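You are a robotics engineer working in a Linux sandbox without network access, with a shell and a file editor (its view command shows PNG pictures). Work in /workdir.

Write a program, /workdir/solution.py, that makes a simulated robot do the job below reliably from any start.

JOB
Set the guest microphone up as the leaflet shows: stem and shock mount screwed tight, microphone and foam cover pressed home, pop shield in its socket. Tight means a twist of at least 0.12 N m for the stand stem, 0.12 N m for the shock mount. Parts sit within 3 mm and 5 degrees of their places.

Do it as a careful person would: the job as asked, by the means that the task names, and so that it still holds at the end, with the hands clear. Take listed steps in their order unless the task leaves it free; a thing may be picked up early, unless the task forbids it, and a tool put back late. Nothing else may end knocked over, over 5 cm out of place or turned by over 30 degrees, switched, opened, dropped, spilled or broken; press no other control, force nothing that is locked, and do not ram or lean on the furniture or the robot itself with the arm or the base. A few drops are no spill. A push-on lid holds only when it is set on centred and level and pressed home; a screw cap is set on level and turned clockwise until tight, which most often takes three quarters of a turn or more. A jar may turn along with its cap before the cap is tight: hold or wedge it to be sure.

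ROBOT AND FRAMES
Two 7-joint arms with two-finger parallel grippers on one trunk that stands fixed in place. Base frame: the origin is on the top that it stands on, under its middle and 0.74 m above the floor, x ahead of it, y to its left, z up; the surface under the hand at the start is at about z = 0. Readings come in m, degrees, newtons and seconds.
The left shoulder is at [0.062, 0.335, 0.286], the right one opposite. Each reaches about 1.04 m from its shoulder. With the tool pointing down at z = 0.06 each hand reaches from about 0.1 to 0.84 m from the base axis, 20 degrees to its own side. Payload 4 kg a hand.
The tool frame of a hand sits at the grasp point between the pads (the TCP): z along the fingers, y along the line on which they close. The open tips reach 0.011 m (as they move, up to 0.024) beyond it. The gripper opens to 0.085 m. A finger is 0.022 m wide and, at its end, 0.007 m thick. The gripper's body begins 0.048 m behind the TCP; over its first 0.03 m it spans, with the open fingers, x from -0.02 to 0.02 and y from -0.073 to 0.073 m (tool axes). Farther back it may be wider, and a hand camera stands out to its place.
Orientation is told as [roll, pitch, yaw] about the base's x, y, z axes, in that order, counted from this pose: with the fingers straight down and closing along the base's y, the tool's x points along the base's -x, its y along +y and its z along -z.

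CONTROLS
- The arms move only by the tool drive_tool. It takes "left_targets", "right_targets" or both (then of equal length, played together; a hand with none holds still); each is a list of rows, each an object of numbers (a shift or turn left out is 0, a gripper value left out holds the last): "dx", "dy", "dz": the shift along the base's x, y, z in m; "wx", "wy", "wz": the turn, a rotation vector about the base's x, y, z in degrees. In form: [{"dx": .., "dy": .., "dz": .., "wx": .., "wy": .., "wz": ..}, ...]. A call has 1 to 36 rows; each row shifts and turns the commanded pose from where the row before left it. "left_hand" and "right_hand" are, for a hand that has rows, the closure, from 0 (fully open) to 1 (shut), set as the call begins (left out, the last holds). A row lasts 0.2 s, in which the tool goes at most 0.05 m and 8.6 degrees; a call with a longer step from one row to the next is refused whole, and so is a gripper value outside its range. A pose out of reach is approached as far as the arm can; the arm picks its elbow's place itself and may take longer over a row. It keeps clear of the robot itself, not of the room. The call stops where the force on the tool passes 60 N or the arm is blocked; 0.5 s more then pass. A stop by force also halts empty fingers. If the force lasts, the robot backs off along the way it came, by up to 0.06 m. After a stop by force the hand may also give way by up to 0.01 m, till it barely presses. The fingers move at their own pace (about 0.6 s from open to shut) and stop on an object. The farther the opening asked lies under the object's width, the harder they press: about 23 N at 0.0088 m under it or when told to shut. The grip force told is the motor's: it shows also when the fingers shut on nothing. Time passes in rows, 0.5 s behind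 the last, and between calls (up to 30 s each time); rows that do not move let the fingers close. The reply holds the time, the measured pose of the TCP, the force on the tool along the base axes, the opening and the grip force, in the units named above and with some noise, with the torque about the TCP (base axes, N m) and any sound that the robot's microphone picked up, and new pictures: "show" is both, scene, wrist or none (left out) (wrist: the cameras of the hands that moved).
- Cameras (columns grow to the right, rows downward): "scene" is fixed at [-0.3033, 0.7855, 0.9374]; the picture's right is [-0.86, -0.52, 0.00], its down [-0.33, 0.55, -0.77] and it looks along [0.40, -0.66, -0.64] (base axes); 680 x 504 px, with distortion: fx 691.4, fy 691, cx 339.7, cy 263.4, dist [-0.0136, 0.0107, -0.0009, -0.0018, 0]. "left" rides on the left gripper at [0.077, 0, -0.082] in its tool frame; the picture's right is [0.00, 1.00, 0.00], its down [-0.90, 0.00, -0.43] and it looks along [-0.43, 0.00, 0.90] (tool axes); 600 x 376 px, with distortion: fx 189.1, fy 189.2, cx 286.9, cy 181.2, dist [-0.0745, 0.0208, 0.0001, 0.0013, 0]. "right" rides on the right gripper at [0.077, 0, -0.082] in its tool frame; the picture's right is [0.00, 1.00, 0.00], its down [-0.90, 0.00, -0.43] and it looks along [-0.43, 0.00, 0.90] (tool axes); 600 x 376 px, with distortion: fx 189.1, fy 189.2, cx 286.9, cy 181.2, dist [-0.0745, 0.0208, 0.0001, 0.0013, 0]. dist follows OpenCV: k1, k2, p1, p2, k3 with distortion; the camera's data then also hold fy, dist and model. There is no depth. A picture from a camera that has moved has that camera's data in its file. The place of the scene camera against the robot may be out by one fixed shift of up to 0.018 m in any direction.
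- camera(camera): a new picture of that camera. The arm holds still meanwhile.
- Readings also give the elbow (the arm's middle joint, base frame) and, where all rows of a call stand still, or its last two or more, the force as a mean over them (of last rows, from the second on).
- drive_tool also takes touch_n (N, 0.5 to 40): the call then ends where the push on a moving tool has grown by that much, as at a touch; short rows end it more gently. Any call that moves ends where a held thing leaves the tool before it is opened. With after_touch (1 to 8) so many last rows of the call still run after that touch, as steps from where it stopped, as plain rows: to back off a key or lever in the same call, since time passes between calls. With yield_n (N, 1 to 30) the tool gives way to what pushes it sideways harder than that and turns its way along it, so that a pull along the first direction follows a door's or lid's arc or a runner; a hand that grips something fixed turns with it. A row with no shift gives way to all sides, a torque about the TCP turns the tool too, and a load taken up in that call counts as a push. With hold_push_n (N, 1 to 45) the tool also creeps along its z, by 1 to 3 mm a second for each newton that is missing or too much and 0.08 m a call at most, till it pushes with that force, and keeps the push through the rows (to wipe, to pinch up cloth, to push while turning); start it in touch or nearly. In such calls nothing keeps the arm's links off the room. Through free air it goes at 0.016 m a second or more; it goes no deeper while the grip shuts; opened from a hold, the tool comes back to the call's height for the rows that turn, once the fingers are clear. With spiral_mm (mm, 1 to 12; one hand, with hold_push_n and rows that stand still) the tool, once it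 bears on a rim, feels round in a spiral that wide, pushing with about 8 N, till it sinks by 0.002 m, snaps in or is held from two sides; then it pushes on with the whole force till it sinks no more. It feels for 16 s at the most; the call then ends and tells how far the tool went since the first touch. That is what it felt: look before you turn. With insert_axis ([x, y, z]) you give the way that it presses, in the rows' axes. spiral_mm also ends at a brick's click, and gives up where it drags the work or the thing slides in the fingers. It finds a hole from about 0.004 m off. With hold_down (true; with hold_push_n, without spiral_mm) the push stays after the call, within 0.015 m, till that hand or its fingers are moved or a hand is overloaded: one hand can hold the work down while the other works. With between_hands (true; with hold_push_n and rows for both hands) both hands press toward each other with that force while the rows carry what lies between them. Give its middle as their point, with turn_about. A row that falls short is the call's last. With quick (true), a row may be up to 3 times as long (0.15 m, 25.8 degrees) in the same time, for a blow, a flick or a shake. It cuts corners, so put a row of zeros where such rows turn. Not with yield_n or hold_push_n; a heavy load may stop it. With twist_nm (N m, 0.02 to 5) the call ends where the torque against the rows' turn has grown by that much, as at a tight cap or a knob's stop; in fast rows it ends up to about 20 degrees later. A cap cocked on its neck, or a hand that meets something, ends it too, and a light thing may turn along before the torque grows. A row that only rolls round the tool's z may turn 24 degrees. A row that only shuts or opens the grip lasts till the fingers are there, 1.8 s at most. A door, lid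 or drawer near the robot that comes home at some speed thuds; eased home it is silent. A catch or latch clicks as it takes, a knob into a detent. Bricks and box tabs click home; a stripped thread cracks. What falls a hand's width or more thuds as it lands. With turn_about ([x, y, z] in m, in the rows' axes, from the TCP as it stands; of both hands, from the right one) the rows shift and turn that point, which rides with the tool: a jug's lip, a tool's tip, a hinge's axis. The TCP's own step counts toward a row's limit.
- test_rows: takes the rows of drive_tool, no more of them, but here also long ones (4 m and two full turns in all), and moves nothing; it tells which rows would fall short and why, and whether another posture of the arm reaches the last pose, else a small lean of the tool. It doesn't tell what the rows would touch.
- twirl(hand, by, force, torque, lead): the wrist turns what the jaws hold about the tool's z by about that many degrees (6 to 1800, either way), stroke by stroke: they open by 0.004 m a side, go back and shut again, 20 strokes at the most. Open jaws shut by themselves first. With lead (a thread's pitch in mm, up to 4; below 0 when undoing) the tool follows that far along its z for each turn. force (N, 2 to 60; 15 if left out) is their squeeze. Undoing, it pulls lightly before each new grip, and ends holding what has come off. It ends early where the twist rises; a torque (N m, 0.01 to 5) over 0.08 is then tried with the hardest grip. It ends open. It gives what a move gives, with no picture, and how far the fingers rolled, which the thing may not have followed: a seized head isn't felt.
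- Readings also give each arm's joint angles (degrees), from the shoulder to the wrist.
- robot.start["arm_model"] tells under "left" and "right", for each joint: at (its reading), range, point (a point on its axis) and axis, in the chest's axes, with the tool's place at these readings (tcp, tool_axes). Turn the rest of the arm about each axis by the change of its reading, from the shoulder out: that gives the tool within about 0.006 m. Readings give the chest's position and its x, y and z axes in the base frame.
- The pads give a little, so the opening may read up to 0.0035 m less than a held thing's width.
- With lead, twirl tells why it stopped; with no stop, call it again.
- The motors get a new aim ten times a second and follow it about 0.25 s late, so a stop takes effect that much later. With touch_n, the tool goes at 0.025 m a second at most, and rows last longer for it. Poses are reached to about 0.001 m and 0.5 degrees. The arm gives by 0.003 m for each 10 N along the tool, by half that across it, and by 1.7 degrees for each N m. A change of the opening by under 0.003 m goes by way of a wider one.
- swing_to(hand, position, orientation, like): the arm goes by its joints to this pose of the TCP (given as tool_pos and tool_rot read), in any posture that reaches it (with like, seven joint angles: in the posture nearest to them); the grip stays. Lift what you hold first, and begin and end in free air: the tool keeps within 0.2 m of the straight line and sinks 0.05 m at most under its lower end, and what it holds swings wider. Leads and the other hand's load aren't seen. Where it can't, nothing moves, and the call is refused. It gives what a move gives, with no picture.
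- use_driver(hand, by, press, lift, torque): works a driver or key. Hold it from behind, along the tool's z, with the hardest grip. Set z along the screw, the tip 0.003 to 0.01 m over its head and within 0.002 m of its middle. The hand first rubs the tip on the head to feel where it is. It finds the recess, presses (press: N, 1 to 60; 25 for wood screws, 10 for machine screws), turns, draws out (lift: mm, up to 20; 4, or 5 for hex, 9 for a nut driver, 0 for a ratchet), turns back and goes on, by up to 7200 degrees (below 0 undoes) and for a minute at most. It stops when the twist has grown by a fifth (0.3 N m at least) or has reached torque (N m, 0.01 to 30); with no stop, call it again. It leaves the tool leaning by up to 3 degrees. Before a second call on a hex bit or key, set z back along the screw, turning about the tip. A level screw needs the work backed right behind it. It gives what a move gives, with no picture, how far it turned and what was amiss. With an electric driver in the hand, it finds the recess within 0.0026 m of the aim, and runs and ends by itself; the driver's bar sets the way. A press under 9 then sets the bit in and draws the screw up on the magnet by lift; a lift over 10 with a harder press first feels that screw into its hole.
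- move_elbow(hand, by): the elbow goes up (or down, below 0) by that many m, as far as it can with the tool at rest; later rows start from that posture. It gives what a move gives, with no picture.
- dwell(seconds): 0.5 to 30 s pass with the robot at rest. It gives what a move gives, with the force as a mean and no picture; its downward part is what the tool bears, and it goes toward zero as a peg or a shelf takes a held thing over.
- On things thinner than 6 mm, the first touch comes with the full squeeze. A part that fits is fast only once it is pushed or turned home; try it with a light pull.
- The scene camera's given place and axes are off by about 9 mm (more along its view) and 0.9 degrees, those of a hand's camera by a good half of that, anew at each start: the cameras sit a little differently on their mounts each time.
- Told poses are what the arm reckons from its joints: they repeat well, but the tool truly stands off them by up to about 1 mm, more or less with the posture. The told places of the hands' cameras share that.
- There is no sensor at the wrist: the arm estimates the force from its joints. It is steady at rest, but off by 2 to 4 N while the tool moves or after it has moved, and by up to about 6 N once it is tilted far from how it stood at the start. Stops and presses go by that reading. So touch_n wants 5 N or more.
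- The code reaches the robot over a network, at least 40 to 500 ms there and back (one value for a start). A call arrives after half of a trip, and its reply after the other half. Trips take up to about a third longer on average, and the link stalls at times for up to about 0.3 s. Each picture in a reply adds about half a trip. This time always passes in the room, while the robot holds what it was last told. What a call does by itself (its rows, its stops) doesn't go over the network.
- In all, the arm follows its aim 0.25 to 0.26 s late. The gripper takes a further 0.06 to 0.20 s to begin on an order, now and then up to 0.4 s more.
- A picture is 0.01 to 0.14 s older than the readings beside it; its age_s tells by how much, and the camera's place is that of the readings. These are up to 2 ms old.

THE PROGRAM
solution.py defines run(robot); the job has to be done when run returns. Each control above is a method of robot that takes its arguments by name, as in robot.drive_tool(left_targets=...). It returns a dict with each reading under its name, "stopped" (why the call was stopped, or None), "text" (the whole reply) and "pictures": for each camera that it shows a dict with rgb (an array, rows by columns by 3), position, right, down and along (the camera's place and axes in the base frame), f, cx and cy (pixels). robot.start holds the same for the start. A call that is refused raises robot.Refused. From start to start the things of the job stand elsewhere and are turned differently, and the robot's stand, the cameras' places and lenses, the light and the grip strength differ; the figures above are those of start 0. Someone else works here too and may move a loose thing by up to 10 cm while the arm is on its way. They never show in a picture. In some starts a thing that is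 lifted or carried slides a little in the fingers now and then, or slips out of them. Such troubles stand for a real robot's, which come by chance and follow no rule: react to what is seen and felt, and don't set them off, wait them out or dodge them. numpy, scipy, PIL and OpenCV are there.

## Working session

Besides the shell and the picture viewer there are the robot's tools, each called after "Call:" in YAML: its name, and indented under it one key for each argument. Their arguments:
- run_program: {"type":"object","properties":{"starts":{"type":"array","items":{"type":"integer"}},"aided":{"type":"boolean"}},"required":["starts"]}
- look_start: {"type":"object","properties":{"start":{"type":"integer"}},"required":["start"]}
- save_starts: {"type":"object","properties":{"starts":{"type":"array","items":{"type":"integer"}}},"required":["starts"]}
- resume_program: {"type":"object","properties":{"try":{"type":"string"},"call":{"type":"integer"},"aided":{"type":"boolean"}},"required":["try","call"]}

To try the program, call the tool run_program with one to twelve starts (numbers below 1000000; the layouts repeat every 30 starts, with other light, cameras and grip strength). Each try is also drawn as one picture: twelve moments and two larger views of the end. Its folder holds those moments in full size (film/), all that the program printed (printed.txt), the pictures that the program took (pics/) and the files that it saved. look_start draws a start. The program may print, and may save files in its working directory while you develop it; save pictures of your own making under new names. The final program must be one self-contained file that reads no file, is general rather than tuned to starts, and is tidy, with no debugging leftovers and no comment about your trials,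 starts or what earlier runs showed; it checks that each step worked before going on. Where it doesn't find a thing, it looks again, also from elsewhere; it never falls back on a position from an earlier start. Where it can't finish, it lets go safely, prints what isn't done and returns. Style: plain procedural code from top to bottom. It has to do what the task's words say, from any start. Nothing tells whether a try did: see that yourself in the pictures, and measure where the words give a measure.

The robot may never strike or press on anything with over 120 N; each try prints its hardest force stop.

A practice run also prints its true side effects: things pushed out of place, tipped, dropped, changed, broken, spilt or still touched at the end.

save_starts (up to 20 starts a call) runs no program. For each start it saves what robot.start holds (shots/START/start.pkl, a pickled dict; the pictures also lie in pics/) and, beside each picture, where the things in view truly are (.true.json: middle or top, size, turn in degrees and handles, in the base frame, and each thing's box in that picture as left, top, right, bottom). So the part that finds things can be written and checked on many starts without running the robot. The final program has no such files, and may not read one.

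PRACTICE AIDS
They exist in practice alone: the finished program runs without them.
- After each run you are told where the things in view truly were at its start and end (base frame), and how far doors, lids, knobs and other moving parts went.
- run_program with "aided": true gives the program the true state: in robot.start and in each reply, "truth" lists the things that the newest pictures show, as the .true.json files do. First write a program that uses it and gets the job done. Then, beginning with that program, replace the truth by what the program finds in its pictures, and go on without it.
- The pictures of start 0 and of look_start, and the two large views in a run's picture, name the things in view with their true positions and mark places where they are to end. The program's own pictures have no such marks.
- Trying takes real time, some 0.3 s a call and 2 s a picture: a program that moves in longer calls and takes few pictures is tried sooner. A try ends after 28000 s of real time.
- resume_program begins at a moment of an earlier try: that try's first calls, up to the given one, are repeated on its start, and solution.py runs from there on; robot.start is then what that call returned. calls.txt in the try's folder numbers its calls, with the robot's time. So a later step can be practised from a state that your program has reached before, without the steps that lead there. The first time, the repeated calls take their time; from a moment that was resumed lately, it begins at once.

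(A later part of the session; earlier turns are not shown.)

```bash
cd /workdir; tail -45 runs/032_start74/calls.txt | awk '{printf "%s:%s:%s  ",$1,$2,$4}'; echo; ls runs/032_start74/pics | grep png | tail -12; echo; awk '{printf "%s:%s:%s ",$1,$2,substr($4,1,2)}' runs/032_start75/calls.txt | head -c 3500; echo; ls runs/032_start75/pics | grep png | tr '\n' ' '; cat dev/mont.py; cat dev/hook.py
```

```text
381:1034.0:test_rows  382:1039.0:drive_tool  383:1040.7:drive_tool  384:1042.1:swing_to  385:1049.6:swing_to  386:1051.3:swing_to  387:1053.0:swing_to  388:1060.5:swing_to  389:1062.3:drive_tool  390:1062.5:test_rows  391:1069.9:drive_tool  392:1070.8:drive_tool  393:1096.5:drive_tool  394:1096.6:test_rows  395:1100.1:drive_tool  396:1100.9:drive_tool  397:1102.0:drive_tool  398:1105.1:drive_tool  399:1106.3:drive_tool  400:1108.1:drive_tool  401:1108.3:test_rows  402:1116.2:drive_tool  403:1117.2:drive_tool  404:1118.1:drive_tool  405:1119.4:drive_tool  406:1123.7:drive_tool  407:1128.4:drive_tool  408:1133.0:drive_tool  409:1137.8:drive_tool  410:1142.7:drive_tool  411:1147.1:drive_tool  412:1151.5:drive_tool  413:1156.0:drive_tool  414:1160.6:drive_tool  415:1165.1:drive_tool  416:1169.5:drive_tool  417:1173.9:drive_tool  418:1178.3:drive_tool  419:1184.7:drive_tool  420:1186.0:drive_tool  421:1188.2:drive_tool  422:1188.4:test_rows  423:1196.2:drive_tool  424:1199.6:drive_tool  425:1200.6:move_elbow  
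455_right.png
456_right.png
457_right.png
458_right.png
459_right.png
460_right.png
461_right.png
462_right.png
463_right.png
465_right.png
466_right.png
467_right.png

1:1.0:dr 2:1.9:dr 3:4.0:dr 4:8.1:dr 5:24.9:sw 6:26.1:sw 7:26.2:te 8:30.4:dr 9:32.1:dr 10:33.2:sw 11:40.5:sw 12:42.2:sw 13:42.2:te 14:43.8:dr 15:44.5:dr 16:45.0:te 17:50.0:dr 18:50.8:dr 19:50.9:te 20:55.9:dr 21:57.7:mo 22:58.5:dr 23:58.7:te 24:64.9:dr 25:65.8:mo 26:67.3:dr 27:69.5:sw 28:76.8:sw 29:78.4:sw 30:80.1:sw 31:87.4:sw 32:89.0:dr 33:89.0:te 34:93.6:dr 35:94.3:dr 36:94.6:te 37:99.5:dr 38:100.3:dr 39:130.4:te 40:136.9:dr 41:137.7:dr 42:141.3:te 43:149.1:dr 44:152.6:dr 45:153.4:dr 46:156.6:te 47:164.4:dr 48:172.2:dr 49:173.5:dr 50:174.3:dr 51:174.8:te 52:182.6:dr 53:186.4:dr 54:187.1:dr 55:188.0:te 56:195.8:dr 57:197.0:dr 58:198.5:dr 59:199.9:sw 60:207.2:sw 61:208.9:sw 62:210.5:sw 63:217.8:sw 64:219.4:dr 65:219.5:te 66:227.3:dr 67:233.2:dr 68:234.3:mo 69:235.1:dr 70:235.7:te 71:243.5:dr 72:251.2:dr 73:252.0:dr 74:252.9:te 75:260.6:dr 76:261.7:dr 77:262.4:dr 78:263.3:te 79:269.9:dr 80:270.7:dr 81:271.8:te 82:276.4:dr 83:277.6:mo 84:279.2:dr 85:281.5:sw 86:288.8:sw 87:290.5:sw 88:292.1:sw 89:299.5:sw 90:301.1:dr 91:301.1:te 92:308.9:dr 93:311.1:dr 94:313.6:mo 95:314.4:dr 96:316.5:te 97:324.4:dr 98:326.5:dr 99:329.2:mo 100:330.8:dr 101:331.8:sw 102:339.1:sw 103:340.8:sw 104:342.4:sw 105:349.8:sw 106:351.5:dr 107:352.9:dr 108:358.1:te 109:358.8:dr 110:360.2:dr 111:360.9:sw 112:368.3:sw 113:369.9:sw 114:371.6:sw 115:378.9:sw 116:380.7:dr 117:382.0:dr 118:383.5:te 119:391.3:dr 120:396.8:dr 121:398.1:mo 122:398.9:dr 123:399.8:dr 124:402.6:dr 125:404.0:dr 126:405.3:dr 127:407.1:dr 128:407.2:te 129:412.4:dr 130:413.1:dr 131:417.8:te 132:425.5:dr 133:433.4:dr 134:440.0:dr 135:441.3:mo 136:442.0:dr 137:457.4:te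 138:465.1:dr 139:472.9:dr 140:480.7:dr 141:485.4:dr 142:486.6:mo 143:487.4:dr 144:491.0:dr 145:491.1:te 146:499.0:dr 147:501.4:dr 148:502.1:dr 149:503.2:dr 150:505.1:dr 151:506.5:dr 152:507.9:dr 153:509.2:dr 154:509.3:te 155:516.3:dr 156:517.0:dr 157:522.2:te 158:530.0:dr 159:537.7:dr 160:545.5:dr 161:550.7:dr 162:552.0:mo 163:552.7:dr 164:555.6:te 165:563.4:dr 166:571.2:dr 167:575.3:dr 168:576.7:dr 169:577.8:sw 170:585.2:sw 171:586.8:sw 172:588.5:sw 173:595.8:sw 174:597.4:dr 175:598.7:dr 176:604.6:dr 177:611.0:dr 178:616.4:te 179:617.1:dr 180:618.5:dr 181:619.3:sw 182:626.6:sw 183:628.2:sw 184:629.9:sw 185:637.2:sw 186:638.8:dr 187:640.1:dr 188:641.5:te 189:649.3:dr 190:657.1:dr 191:658.5:dr 192:660.5:mo 193:661.2:dr 194:662.3:dr 195:665.0:dr 196:666.4:dr 197:667.8:dr 198:669.3:dr 199:669.4:te 200:669.5:te 201:673.4:dr 202:681.3:sw 203:683.1:te 204:690.9:dr 205:698.7:dr 206:706.0:dr 207:707.4:mo 208:708.2:dr 209:713.0:te 210:721.0:dr 211:728.7:dr 212:736.5:dr 213:740.2:dr 214:741.7:mo 215:742.5:dr 216:744.2:te 217:744.2:te 218:746.4:dr 219:753.4:sw 220:753.5:te 221:755.6:dr 222:756.4:dr 223:758.9:te 224:766.7:dr 225:774.5:dr 226:782.3:dr 227:784.6:dr 228:786.4:mo 229:787.1:dr 230:788.6:te 231:791.2:dr 232:792.0:dr 233:795.9:te 234:803.7:dr 235:811.4:dr 236:819.2:dr 237:822.0:dr 238:823.4:mo 239:824.2:dr 240:825.7:te 241:825.8:te 242:827.9:dr 243:835.2:sw 244:836.4:te 245:844.2:dr 246:852.0:dr 247:856.9:dr 248:859.3:mo 249:860.1:dr 250:861.7:te 251:861.8:te 252:864.0:dr 253:865.7:mo 254:873.6:sw 255:880.7:te 256:888.5:dr 257:896.3:dr 258:903.9:dr 259:906.4:mo 260:907.1:dr 261:909.5:te 262:917.3:dr 263:925.0:dr 264:932.8:dr 265:934.0:dr 266:935.5:mo 267:936.2:dr 268:938.0:te 269:938.1:te 270:940.1:dr 271:941.7:mo 272:944.2:sw 273:944.7:te 274:952.5:dr 275:960.2:dr 276:968.0:dr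 277:971.6:dr 278:973.5:mo 279:974.2:dr 280:976.2:te 281:976.2
000_left.png 000_right.png 000_scene.png 019_left.png 023_left.png 028_left.png 045_right.png 049_right.png 053_right.png 059_right.png 066_right.png 071_right.png 089_left.png 094_left.png 099_left.png 102_left.png 120_right.png 151_right.png 160_right.png 167_right.png 175_right.png 181_right.png 189_right.png 198_right.png 231_right.png 247_right.png 255_right.png 262_right.png 270_right.png 273_right.png 281_right.png 291_right.png 303_right.png 311_right.png 324_right.png 331_right.png 334_right.png 367_right.png 375_right.png 378_right.png 385_right.png 416_right.png 424_right.png 427_right.png 457_right.png 488_right.png 492_right.png 495_right.png 498_right.png 501_right.png 516_right.png 525_right.png 528_right.png 531_right.png 534_right.png 537_right.png 544_right.png 552_right.png 555_right.png 559_right.png 589_right.png 605_right.png 616_right.png 624_right.png 627_right.png 630_right.png 633_right.png 636_right.png 639_right.png 643_right.png 656_left.png 659_left.png 664_left.png 667_left.png 672_left.png 679_left.png 682_left.png 688_left.png import sys,cv2,numpy as np
# usage: mont.py out cols scale files...
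out,cols,sc=sys.argv[1],int(sys.argv[2]),float(sys.argv[3])
ims=[]
for f in sys.argv[4:]:
    crop=None
    if '@' in f: f,c=f.split('@'); crop=list(map(int,c.split(',')))
    i=cv2.imread(f)
    if crop: i=i[crop[1]:crop[3],crop[0]:crop[2]]
    i=cv2.resize(i,None,fx=sc,fy=sc,interpolation=cv2.INTER_CUBIC)
    cv2.putText(i,f.split('/')[-1][:-4],(3,14),0,0.5,(0,255,255),1)
    ims.append(i)
H=max(i.shape[0] for i in ims);W=max(i.shape[1] for i in ims)
rows=(len(ims)+cols-1)//cols
M=np.zeros((rows*H,cols*W,3),np.uint8)
for k,i in enumerate(ims): M[k//cols*H:k//cols*H+i.shape[0],k%cols*W:k%cols*W+i.shape[1]]=i
cv2.imwrite(out,M)
# ---- dev hook
import json,pickle,time as _time,traceback
TRUTH={}; LOG=[None]
def log(*a):
    print(*[np.round(x,4).tolist() if isinstance(x,np.ndarray) else (round(float(x),4) if isinstance(x,(float,np.floating)) else x) for x in a],file=LOG[0],flush=True)
def tlog(*names):
    for n in names:
        t=TRUTH.get(FULL.get(n,n))
        if t: log('    TRUE',n,t['centre'],'yaw',t['yaw'],'tilt',t['tilt'],t['foot_top_z'])
FULL={'foot':'stand foot','stem':'stand stem','mount':'shock mount','mic':'guest microphone','foam':'foam cover','shield':'pop shield','leaflet':'microphone leaflet'}
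class Spy:
    def __init__(s,r):
        s.r=r; s.start=r.start; s.Refused=r.Refused; s.n=0; s.cpu=_time.process_time(); s.pics=[]
        for t in r.start.get('truth',[]): TRUTH[t['name']]=t
    def __getattr__(s,name):
        def f(**k):
            s.n+=1; cpu=_time.process_time()-s.cpu
            d={}; h=k.get('hand')
            for a,v in k.items():
                if a.endswith('_targets'):
                    h=a[:-8]; d['rows']=(len(v),[round(sum(r.get(x,0) for r in v),4 if x[0]=='d' else 1) for x in ('dx','dy','dz','wx','wy','wz')])
                elif a!='hand': d[a]=np.round(v,3).tolist() if isinstance(v,(list,float)) else v
            try: r=getattr(s.r,name)(**k)
            except s.r.Refused as e:
                log(s.n,name,d,'REFUSED',e); raise
            s.cpu=_time.process_time()
            for t in r.get('truth',[]): TRUTH[t['name']]=t
            c=f' cpu{cpu:.1f}' if cpu>0.5 else ''
            if name=='test_rows':
                if 'fall short' in r['text']: log(s.n,'test_rows',h,d,r['text'][-260:],c)
                return r
            if h is None or h+'_tool_pos' not in r: log(s.n,name,d,c); return r
            std={'stopped','text','time','truth','pictures','chest position','chest axes'}
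            ex={a:v for a,v in r.items() if a not in std and not a.startswith('stopped in') and 'joints allow' not in a and not (a.split('_',1)[0] in ('left','right') and a.split('_',1)[-1] in ('tool_pos','tool_rot','contact_force','moment','opening','gripper_force','joint angles','elbow','mean force'))}
            log(f"{s.n} [{r['time']}]{c} {name[:5]} {h[0]} {str(d).replace(chr(39),'')} -> p{r[h+'_tool_pos']} r{r[h+'_tool_rot']} F{r[h+'_contact_force']} M{r[h+'_moment']} o{r[h+'_opening']} j{[round(x) for x in r[h+'_joint angles']]}".replace(', ',','),(r['stopped'] or '')[:150],ex or '')
            return r
        return f
def hooked(inner):
    def run(robot):
        LOG[0]=open('log.txt','w')
        try: inner(Spy(robot))
        except Exception: log(traceback.format_exc()); print(traceback.format_exc()[-500:])
    return run
```

```bash
cd /workdir; cat dev/f4.py; cat dev/mkstocks.py; cd runs/032_start74/pics; ls *.png | tail -20; python /workdir/dev/mont.py /tmp/m.png 2 1.0 $(ls *.png | tail -17 | head -5) 467_right.png; cat 467_right.json | head -c 900
```

```text
from fake import *
import os,cv2
np.set_printoptions(precision=3,suppress=True,linewidth=200)
def dropper(L,rep,name):
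    rng=np.random.default_rng(L*10+rep); st=dict(done=False,at=rng.uniform(0.02,0.22))
    def drop(R,n):
        if st['done'] or n!=name or R.travelled<st['at']: return False
        c=g.middle_of(n,R.world[n])*[1,1,0]; job=R.job
        obs=G['obstacle_balls'](job,'left',leave_out=[n])
        for k in range(200):
            yaw=rng.uniform(0,360); p=c+np.r_[rng.normal(0,0.04+k*0.001,2),0]
            t=g.thing_at(p+g.thickness_of(n)*g.UP-g.heading(yaw)*g.length_of(n)/2,yaw,90)
            if os.environ.get('MODE')=='edge': t=g.resting(n,p,yaw,g.ON_EDGE,90)
            if os.environ.get('MODE')=='roll': t=g.resting(n,p,yaw,90,rng.uniform(-30,30))
            if os.environ.get('MODE')=='wall':
                lf=job.leaflet; p=lf.base-lf.axes[:,0]*(g.thickness_of(n)*0.51+rng.uniform(0,0.004))+lf.axes[:,1]*rng.uniform(-0.17,0.17); yaw=g.bearing(lf.axes[:,1])+180*rng.integers(2)
                t=g.resting(n,p,yaw,90); break
            b=g.balls_of(n,t)
            if g.room_between(b,obs)>-0.003 and b[:,0].min()>0 and ((b[:,:3]-job.leaflet.base)@job.leaflet.axes)[:,0].max()<0: break
        R.world[n]=t; st['done']=True; st['pose']=(p.round(2)[:2].tolist(),round(yaw)); return True
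    return drop,st
class Stop(Exception): pass
if __name__=='__main__':
  name=os.environ.get('P','shield'); order=list(g.PARTS)[1:]
  for a in sys.argv[1:]:
    L,rep=map(int,a.split('/')); drop,st=dropper(L,rep,name)
    def verbose(n,job,a,e):
        if isinstance(e,G['Slip']): return
        print(L,rep,n,e,st.get('pose'),'cpu',round(time.process_time()-t0))
        if n=='travel':
            hand,goal=a[0],np.array(a[1]); start=job.aim[hand]; body=G['body_of'](job,hand); obs=G['obstacle_balls'](job,hand)
            print('  ',hand,job.held and job.held.name,'start',start,round(g.room_at(hand,start,body,obs),3),'goal',goal,round(g.room_at(hand,goal,body,obs),3),g.station_of(hand,start),g.station_of(hand,goal))
            a,b=g.station_of(hand,start),g.station_of(hand,goal); z=max(a[2],b[2],0.12)
            st_=[a,g.raised(a,z-a[2]),g.raised(b,z-b[2]),b]
            for pr in zip(st_,st_[1:]):
              for p in g.poses_between(hand,*pr):
                arm=g.posture(hand,p)
                if arm is None: print('     unreach',p); continue
                B=np.vstack([g.placed(body,p[:3],g.tool_axes(p)),np.linspace([*arm.elbow,0.06],[*arm.wrist,0.056],6)]); D=g.cdist(B[:,:3],obs[:,:3])-B[:,3:]-obs[:,3]; i,j=np.unravel_index(D.argmin(),D.shape)
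                if D.min()<0.016: print('    ',p,round(D.min(),3),B[i],obs[j])
        if n=='take':
            t=job.things[name]
            for hand in g.SIDE:
                obs=G['obstacle_balls'](job,hand,leave_out=[name]); r=[]
                for pose,w in g.grip_poses(name,t):
                    gr=g.grasp_of(hand,name,t,pose,w); r.append((round(g.room_to_work(gr,pose,obs),3),round(g.slant_of(pose)),w,round(g.room_between(g.hand_balls(w+g.PLAY),g.balls_of(name,gr)),3)))
                print('  ',hand,len(r),sorted(r)[::-1][:6], 'can fit',G['can_fit'](job,g.top_grasp(hand,name)))
        raise Stop
    t0=time.process_time()
    try: simulate(L,drop=drop,done=order[:order.index(name)],verbose=verbose); print(L,rep,'ok',round(time.process_time()-t0))
    except Stop: pass
import sys; sys.path.insert(0,'/workdir/dev'); from data import *; src(globals()); G=globals()
T={}
for l in open('/workdir/layouts.txt'):
    if l.startswith('---'): s=int(l.split()[1]); T[s]={}
    else:
        m=re.match(r'\s+(.+?)\s+(\[.*?\]) (\[.*?\]) (\S+) (\S+) (\[.*?\])',l); T[s][m[1]]=dict(centre=eval(m[2]),size=eval(m[3]),yaw=float(m[4]),tilt=float(m[5]),foot_top_z=eval(m[6]))
out={}
for s in range(30):
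    tr=T[s]; job=fresh()
    if s in dirs():
        job,S,V=surveyed(G,s); tr={**S[0].truth,**tr}; map_table(job,S)
    else: job.table=out[4]['table']
    v=NS(truth=tr); job.leaflet=trueleaflet(G,v); map_wall(job)
    wood=np.zeros(FLOOR.shape[:2],np.uint8); px=lambda p:tuple(int(x) for x in (p[:2]-FLOOR[0,0,:2])/CELL)
    for b in('peg board','parts block'):
        if b in tr: t=tr[b]; cv2.fillConvexPoly(wood,np.array([px(np.array(t['centre'])+spin(2,t['yaw'])@[x*(t['size'][0]/2+.002),y*(t['size'][1]/2+.002),0]) for x,y in((1,1),(1,-1),(-1,-1),(-1,1))]),1)
    out[s]=dict(table=job.table,wall=job.wall,leaflet=job.leaflet,wood=cv2.distanceTransform(wood,cv2.DIST_L2,5)*CELL,world={n:truething(G,v,n) for n in PARTS})
pickle.dump(out,open('/workdir/dev/stocks.pkl','wb'))
412_left.png
415_left.png
426_left.png
439_right.png
443_right.png
452_right.png
453_right.png
454_right.png
455_right.png
456_right.png
457_right.png
458_right.png
459_right.png
460_right.png
461_right.png
462_right.png
463_right.png
465_right.png
466_right.png
467_right.png
{"position": [0.2847, -0.1701, 0.3549], "right": [-0.5818, -0.8132, 0.0039], "down": [-0.7322, 0.5259, 0.4328], "along": [-0.3539, 0.249, -0.9015], "f": 189.1, "cx": 286.9, "cy": 181.2, "fy": 189.2, "dist": [-0.0745, 0.0208, 0.0001, 0.0013, 0], "model": "radial", "age_s": 0.025}
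```

View /tmp/m.png

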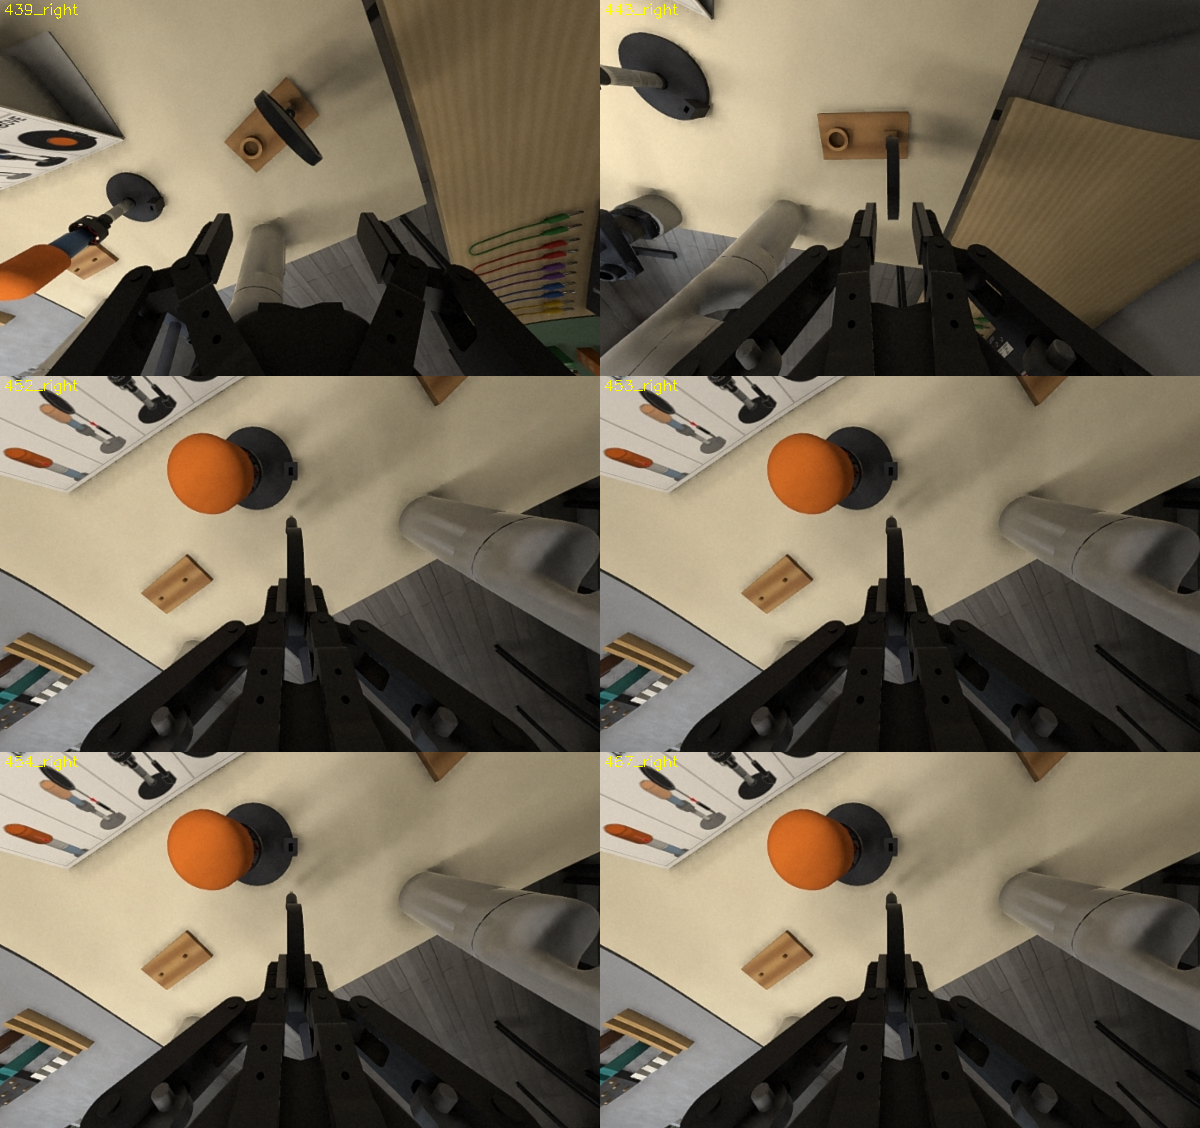

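```bash
cd /workdir; cat src/40_cameras.py; grep -n "^def " src/44_outlines.py src/46_finding.py; sed -n '/^def fit_held/,/^def /p;/^def hides_shaft/,/^def /p;/^def held_by_disc/,/^def /p;/^def viewpoints/,/^def /p;/^def look_from/,/^def /p' src/46_finding.py; cat dev/data.py
```

```text
# ---------------------------------------------------------------- cameras

CAMERA_PLACE = np.array([0.077, 0, -0.082])
OPPONENT_COLOURS = np.array([[0.33, 0.34, 0.33], [1.5, -1.5, 0.0], [1.0, 1.0, -2.0]], np.float32)
LOG_COLOURS = np.array([[0.33, 0.34, 0.33], [1.0, -1.0, 0.0], [0.0, 1.0, -1.0]], np.float32)


def take_view(job, hand):
    """A picture of the hand's camera, taken at rest, with the robot as it stood."""
    picture = hold(job, hand, show="wrist")["pictures"][hand]
    lens = SimpleNamespace(focal=np.array([picture["f"], picture["fy"]]), dist=np.array(picture["dist"], float),
                           middle=np.array([picture["cx"], picture["cy"]]))
    view = SimpleNamespace(hand=hand, rgb=np.asarray(picture["rgb"], np.uint8), lens=lens, tool=where(job, hand),
                           told_place=np.array(picture["position"], float),
                           told_axes=np.column_stack([picture["right"], picture["down"], picture["along"]]),
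                           robot=np.vstack([fixed_balls(), arm_balls(job, "left"), arm_balls(job, "right")]))
    return develop(job, view)


def develop(job, view):
    """Adds what the searches need: the corrected camera, the colours, and where the robot is not in the way."""
    aim_camera(view, job.corrections.get(view.hand, np.zeros(6)))
    blurred = cv2.GaussianBlur(view.rgb.astype(np.float32), (0, 0), 0.7)
    view.smooth = blurred @ OPPONENT_COLOURS.T
    height, width = blurred.shape[:2]
    coarse = np.stack(np.meshgrid(np.arange(1.5, width, 4), np.arange(1.5, height, 4)), axis=-1)
    bent = (coarse - view.lens.middle) / view.lens.focal
    flat = cv2.undistortPoints(bent.reshape(-1, 1, 2), np.eye(3), view.lens.dist)
    rays = np.column_stack([flat[:, 0], np.ones(len(flat))]) @ view.axes.T
    blocked = hidden(view.place, view.place + 2 * rays, view.robot + [0, 0, 0, 0.003]).reshape(coarse.shape[:2])
    view.clear = cv2.resize(1 - blocked.astype(np.float32), (width, height))
    shade = np.log(blurred + 3) @ LOG_COLOURS.T
    if view.hand not in job.table_shades:
        pixels = project(view, floor_grid((0.05, 0.4), (-0.3, 0.3), 0.015)).reshape(-1, 2)
        shades = sample(shade, pixels[sample(view.clear, pixels) > 0.9])
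        alike = cdist(*[shades / [0.2, 0.025, 0.025]] * 2) < 1
        job.table_shades[view.hand] = np.median(shades[alike[alike.sum(axis=1).argmax()]], axis=0)
    view.shade = shade - job.table_shades[view.hand]
    return view


def likeness(shades, colour):
    """From 0 to 1, how well shades agree with a named colour."""
    low, high = np.array(COLOURS[colour], np.float32).T
    return np.clip(0.5 + np.minimum(shades - low, high - shades) / np.float32([0.3, 0.04, 0.05]), 0, 1).min(axis=-1)


def floor_grid(xs, ys, step):
    x, y = np.meshgrid(np.arange(*xs, step), np.arange(*ys, step))
    return np.stack([x, y, 0 * x], axis=-1)


def hidden(eye, points, balls):
    """Which points have a ball between them and the eye; the balls round the eye itself don't count."""
    balls = balls[np.linalg.norm(balls[:, :3] - eye, axis=1) > balls[:, 3] + 0.005]
    sight, centres = points - eye, balls[:, :3] - eye
    ahead = unit(sight) @ centres.T
    along = np.clip(ahead, 0, np.linalg.norm(sight, axis=1, keepdims=True))
    return ((centres**2).sum(axis=1) - 2 * along * ahead + along**2 < balls[:, 3] ** 2).any(axis=1)


def in_sight(pose, points, body, screens=NO_BALLS):
    """Whether the camera of a hand at a pose sees the points past the hand's body and the screens."""
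    axes = tool_axes(pose)
    return not hidden(pose[:3] + axes @ CAMERA_PLACE, points, np.vstack([screens, placed(body, pose[:3], axes)])).any()


def viewpoints(job, hand, name, earlier=(), above=0.05):
    """Poses for a close look at a thing, best first; turned away from the earlier ones if any are given."""
    thing = job.things[name]
    point, balls = middle_of(name, thing), balls_of(name, thing)
    body, obstacles = body_of(job, hand), obstacle_balls(job, hand)
    screens = obstacle_balls(job, hand, leave_out=[name] + job.on_stand * (name == "foot"))
    apart = np.linalg.norm(screens[:, :2] - point[:2], axis=1) - screens[:, 3]
    screens = screens[(screens[:, 2] > 0.045) & (apart > 0.02)]
    options = []
    for yaw, rise, back in itertools.product(range(0, 360, 30), np.arange(above, 0.36, 0.045),
                                             (-0.02, 0.025, 0.05, 0.077, 0.12)):
        spot = point + (CAMERA_PLACE[0] - back) * heading(yaw)
        cost = rise + 0.5 * abs(back - 0.025) + 0.0001 * abs(wrap(yaw - job.aim[hand][3])) + 0.015 * whim(job)
        cost += sum(0.12 * max(1 - abs(wrap(yaw - other[3])) / 100, 0) for other in earlier)
        options.append((cost, np.array([spot[0], spot[1], balls[:, 2].max() + rise, yaw, 0, 0])))
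    for _, pose in sorted(options, key=lambda option: option[0]):
        eye = pose[:3] + tool_axes(pose) @ CAMERA_PLACE
        outward, _, depth = ((balls[:, :3] - eye) @ tool_axes(pose)).T
        in_frame = (outward + balls[:, 3] < 0.3 * depth).all()
        if (in_frame and lowest(body, pose) > 0.04 and room_at(hand, pose, body, obstacles) > 0.025
                and not hidden(eye, point + 0.012 * ring(4), screens).any()
                and (name == "foot" or in_sight(pose, balls[:, :3], body + [0, 0, 0, 0.008]))):
            yield pose


def look_from(job, hand, poses):
    def look(pose):
        travel(job, hand, pose)
        return take_view(job, hand)
    return first_that_works(look, poses)


def aim_camera(view, correction):
    """Sets the view's place and axes: those told, corrected by a shift and a turn in the camera's own frame."""
    view.place = view.told_place + view.told_axes @ correction[:3]
    view.axes = view.told_axes @ Rotation.from_rotvec(correction[3:]).as_matrix()
    return view


def project(view, points):
    """Pixels of points; those behind the camera or far outside its field come out far off the picture."""
    local = (points - view.place) @ view.axes
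    depth = np.maximum(local[..., 2], 1e-4)
    x, y = local[..., 0] / depth, local[..., 1] / depth
    k1, k2, p1, p2, k3 = view.lens.dist
    square = np.minimum(x * x + y * y, 6.0)
    scale = 1 + square * (k1 + square * (k2 + square * k3))
    bent = np.stack([x * scale + 2 * p1 * x * y + p2 * (square + 2 * x * x),
                     y * scale + 2 * p2 * x * y + p1 * (square + 2 * y * y)], axis=-1)
    return np.where(square[..., None] < 6, bent * view.lens.focal + view.lens.middle, -1000.0)


def sample(image, pixels, outside=0.0):
    """The image's values at pixels of any array shape, interpolated."""
    flat = pixels.reshape(-1, 2).astype(np.float32)
    padded = np.resize(flat, (len(flat) // 1000 + 1, 1000, 2))
    values = cv2.remap(image, padded, None, cv2.INTER_LINEAR, borderValue=(outside,) * 4)
    return values.reshape(-1, *image.shape[2:])[:len(flat)].reshape(*pixels.shape[:-1], *image.shape[2:])
src/44_outlines.py:5:def pieces_of(name):
src/44_outlines.py:23:def outline(view, name, thing, most=200):
src/44_outlines.py:56:def pixels_of(view, thing, points):
src/44_outlines.py:60:def find_edges(view, name, thing, reach, screens):
src/44_outlines.py:84:def misfit(view, thing, edges):
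src/44_outlines.py:88:def nudged(name, thing, change, frame):
src/44_outlines.py:95:def robust_solution(residuals, start):
src/44_outlines.py:99:def fit_outline(views, name, thing, freedom, screens, frame=np.eye(3), reaches=(6, 3, 1.5)):
src/44_outlines.py:121:def fit_camera(groups, screens, slack=0.02):
src/46_finding.py:9:def unscreened(job, view, leave_out=()):
src/46_finding.py:25:def share_in_colour(views, masks, points, colours):
src/46_finding.py:36:def patches(cells, least):
src/46_finding.py:42:def map_table(job, views):
src/46_finding.py:51:def find_leaflet(job, views):
src/46_finding.py:80:def map_wall(job):
src/46_finding.py:90:def map_wood(job, views):
src/46_finding.py:98:def map_boards(job):
src/46_finding.py:111:def key_height(name):
src/46_finding.py:116:def thickness_of(name):
src/46_finding.py:120:def resting(name, spot, yaw, tilt, roll=0.0):
src/46_finding.py:128:def stances(job, name, exact):
src/46_finding.py:143:def contrast(view, mask, name, thing, shifts):
src/46_finding.py:162:def standing_out(views, masks, name, height):
src/46_finding.py:177:def best_place(views, masks, name, options, allowed, near):
src/46_finding.py:208:def guesses(job, views, name, near=None, ruled_out=()):
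src/46_finding.py:220:def cells_near(point, distance):
src/46_finding.py:224:def cells_taken(job, name):
src/46_finding.py:234:def screens_for(job, leave_out):
src/46_finding.py:239:def quality_of(view, mask, name, fit):
src/46_finding.py:245:def refine(job, views, name, thing, reaches=(8, 4, 2, 1.5)):
src/46_finding.py:258:def slot_heading(job, view, foot):
src/46_finding.py:270:def fit_foot(job, view, foot):
src/46_finding.py:282:def turned_to_shaft(view, shield, tilt):
src/46_finding.py:297:def look_alikes(job, view, name, thing):
src/46_finding.py:309:def recognise(job, view, name, near):
src/46_finding.py:320:def has_left(job, view, name):
src/46_finding.py:326:def marks_of(view, name, thing):
src/46_finding.py:344:def held_by_disc(grasp):
src/46_finding.py:348:def hides_shaft(grasp):
src/46_finding.py:353:def fit_held(job, view, felt=False):
def held_by_disc(grasp):
    return grasp.name == "shield" and grasp.width == PARTS["shield"].width


def hides_shaft(grasp):
def hides_shaft(grasp):
    """Whether the held shield's disc stands between the camera and the shaft, whose swing then does not show."""
    return held_by_disc(grasp) and grasp.base[0] < -0.025


def fit_held(job, view, felt=False):
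def fit_held(job, view, felt=False):
    """Measures in the hand's own view how its part has slid and swung between the pads.

    Where the part's depth in the fingers has just been felt, that is kept.
    """
    held, slim = job.held, job.held.name == "shield"
    frame = tool_axes(view.tool)
    tones = np.sqrt(cv2.GaussianBlur(view.rgb.astype(np.float32), (0, 0), 0.7)) @ OPPONENT_COLOURS.T
    slopes = [cv2.Sobel(tones, cv2.CV_32F, *way) for way in ((1, 0), (0, 1))]
    along = held.axes[:, 2]

    def swung(angle):
        turn = frame @ spin(1, angle)
        return SimpleNamespace(base=view.tool[:3] + turn @ held.base, axes=turn @ held.axes)

    expected_weight = marks_of(view, held.name, swung(0))[2].sum()

    def best_slide(angle, slides, marks=None):
        thing = swung(angle)
        points, normals, weights = marks or marks_of(view, held.name, thing)
        pixels = project(view, points @ thing.axes.T + thing.base + (slides @ frame.T)[:, None])
        across = sample(slopes[0], pixels) * normals[:, :1] + sample(slopes[1], pixels) * normals[:, 1:]
        strength = np.linalg.norm(uniform_filter1d(across, 3, axis=1), axis=2)
        surprise = np.log1p((slides / [0.002, 0.001, 0.008]) ** 2).sum(axis=1) + np.log1p(angle**2)
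        if felt:
            surprise += ((slides @ along) / 0.0007) ** 2
        support = strength / (strength + 2) @ weights / max(weights.sum(), expected_weight, 8)
        scores = support - (0.018 if slim else 0.006) * surprise
        return scores.max(), angle, slides[scores.argmax()]

    def lattice(*spans):
        return 0.0012 * np.array(list(itertools.product(*spans)))

    step, steps = {"shield": (0.6, 25), "mount": (2.5, 24)}.get(held.name, (2.5, 8))
    step, steps = (0, 0) if hides_shaft(held) else (step, steps)
    fine, sideways = np.linspace(-1, 1, 7), 6 + int(upright_slant(held) > 20) * 7
    slides = lattice(range(-sideways, sideways + 1), [0], range(-16, 24))
    fits = [best_slide(k * step, slides) for k in range(-steps, steps + 1)]
    _, angle, slide = max(fits, key=lambda fit: fit[0])
    marks = marks_of(view, held.name, swung(angle))
    for scale in (1.3, 0.45):
        fits = [best_slide(angle + k * step, slide + scale * lattice(fine, fine, fine), marks) for k in scale * fine]
        _, angle, slide = max(fits, key=lambda fit: fit[0])
    held.base, held.axes = spin(1, angle) @ held.base + slide, spin(1, angle) @ held.axes
import pickle,glob,sys,re,numpy as np,cv2
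from types import SimpleNamespace as NS
FULL={'foot':'stand foot','stem':'stand stem','mount':'shock mount','mic':'guest microphone','foam':'foam cover','shield':'pop shield','leaflet':'microphone leaflet'}
def load(d):
    out=[]
    with open(f'/workdir/runs/{d}/views.pkl','rb') as h:
        while True:
            try: v=pickle.load(h)
            except EOFError: return out
            v['rgb']=cv2.imdecode(v['rgb'],1); v['lens']=NS(**v['lens']); out.append(NS(**v))
def dirs():
    D={}
    for d in sorted(glob.glob('/workdir/runs/01[89]_*')+glob.glob('/workdir/runs/020_*')): D[int(d.split('start')[1])]=d.split('/')[-1]
    return dict(sorted(D.items()))
def src(G,upto='9'):
    for f in sorted(glob.glob('/workdir/src/*.py')):
        if f.split('/')[-1]<upto: exec(compile(open(f).read(),f,'exec'),G)
def mont(ims,cols,out,labels=None):
    H=max(i.shape[0] for i in ims);W=max(i.shape[1] for i in ims); rows=(len(ims)+cols-1)//cols
    M=np.zeros((rows*H,cols*W,3),np.uint8)
    for k,i in enumerate(ims):
        i=np.ascontiguousarray(i[...,::-1])
        if labels: cv2.putText(i,str(labels[k]),(3,12),0,0.4,(0,255,255),1)
        M[k//cols*H:k//cols*H+i.shape[0],k%cols*W:k%cols*W+i.shape[1]]=i
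    cv2.imwrite(out,M)
def truething(G,v,n):
    t=v.truth[FULL[n]]; c=np.array(t['centre']); h=G['heading']
    if t['tilt']>30: return None
    return G['thing_at'](np.r_[c[:2],t['foot_top_z'][0]]-(0.0025*h(t['yaw']) if n=='foot' else 0),t['yaw'])
def draw(G,v,n,thing,w=120,sc=3,edges=None):
    p,nn=G['outline'](v,n,thing); u=G['pixels_of'](v,thing,p); c=np.clip(u.mean(0),0,[600,376]).round()
    im=cv2.getRectSubPix(v.rgb,(w+1,w+1),tuple(map(float,c))); im=np.clip((im/255.)**0.7*255,0,255).astype(np.uint8); im=cv2.resize(im,None,fx=sc,fy=sc,interpolation=cv2.INTER_CUBIC)
    for q in (u-c+w/2+0.5)*sc-0.5: cv2.circle(im,tuple(int(x*8) for x in q),6,(0,255,0),-1,cv2.LINE_AA,3)
    return im
def truething(G,v,n):
    t=v.truth[FULL[n]]; c=np.array(t['centre']); h=G['heading']
    if t['tilt']>30:
        y=t['yaw']+LYING.get((n,int(t['yaw'])),90); return G['thing_at'](c-h(y)*G['length_of'](n)/2,y,90)
    return G['thing_at'](np.r_[c[:2],t['foot_top_z'][0]]-(0.0025*h(t['yaw']) if n=='foot' else 0),t['yaw'])
LYING={('stem',-51):-90,('mic',143):-90}
def trueleaflet(G,v):
    t=v.truth['microphone leaflet']; y=t['yaw']+90; return G['thing_at'](np.array(t['centre'])*[1,1,0]-G['heading'](y)*0.193/2,y)
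def calibrated(G,s):
    C=pickle.load(open('/workdir/dev/cal.pkl','rb')); V=load(dirs()[s])
    for v in V[::-1]: v.truth={**V[-1].truth,**v.truth}
    for v in V: G['aim_camera'](v,C[s,v.hand]); v.smooth=cv2.GaussianBlur(v.rgb.astype(np.float32)@G['OPPONENT_COLOURS'].T,(0,0),0.7)
    return V
def fresh(): return NS(held=None,things={},on_stand=[],leaflet=None,corrections={},table_shades={},ruled_out={})
def surveyed(G,s):
    V=load(dirs()[s]); job=fresh()
    for v in V[::-1]: v.truth={**V[-1].truth,**v.truth}
    return job,[G['develop'](job,v) for v in V if v.tag=='survey'],V
```

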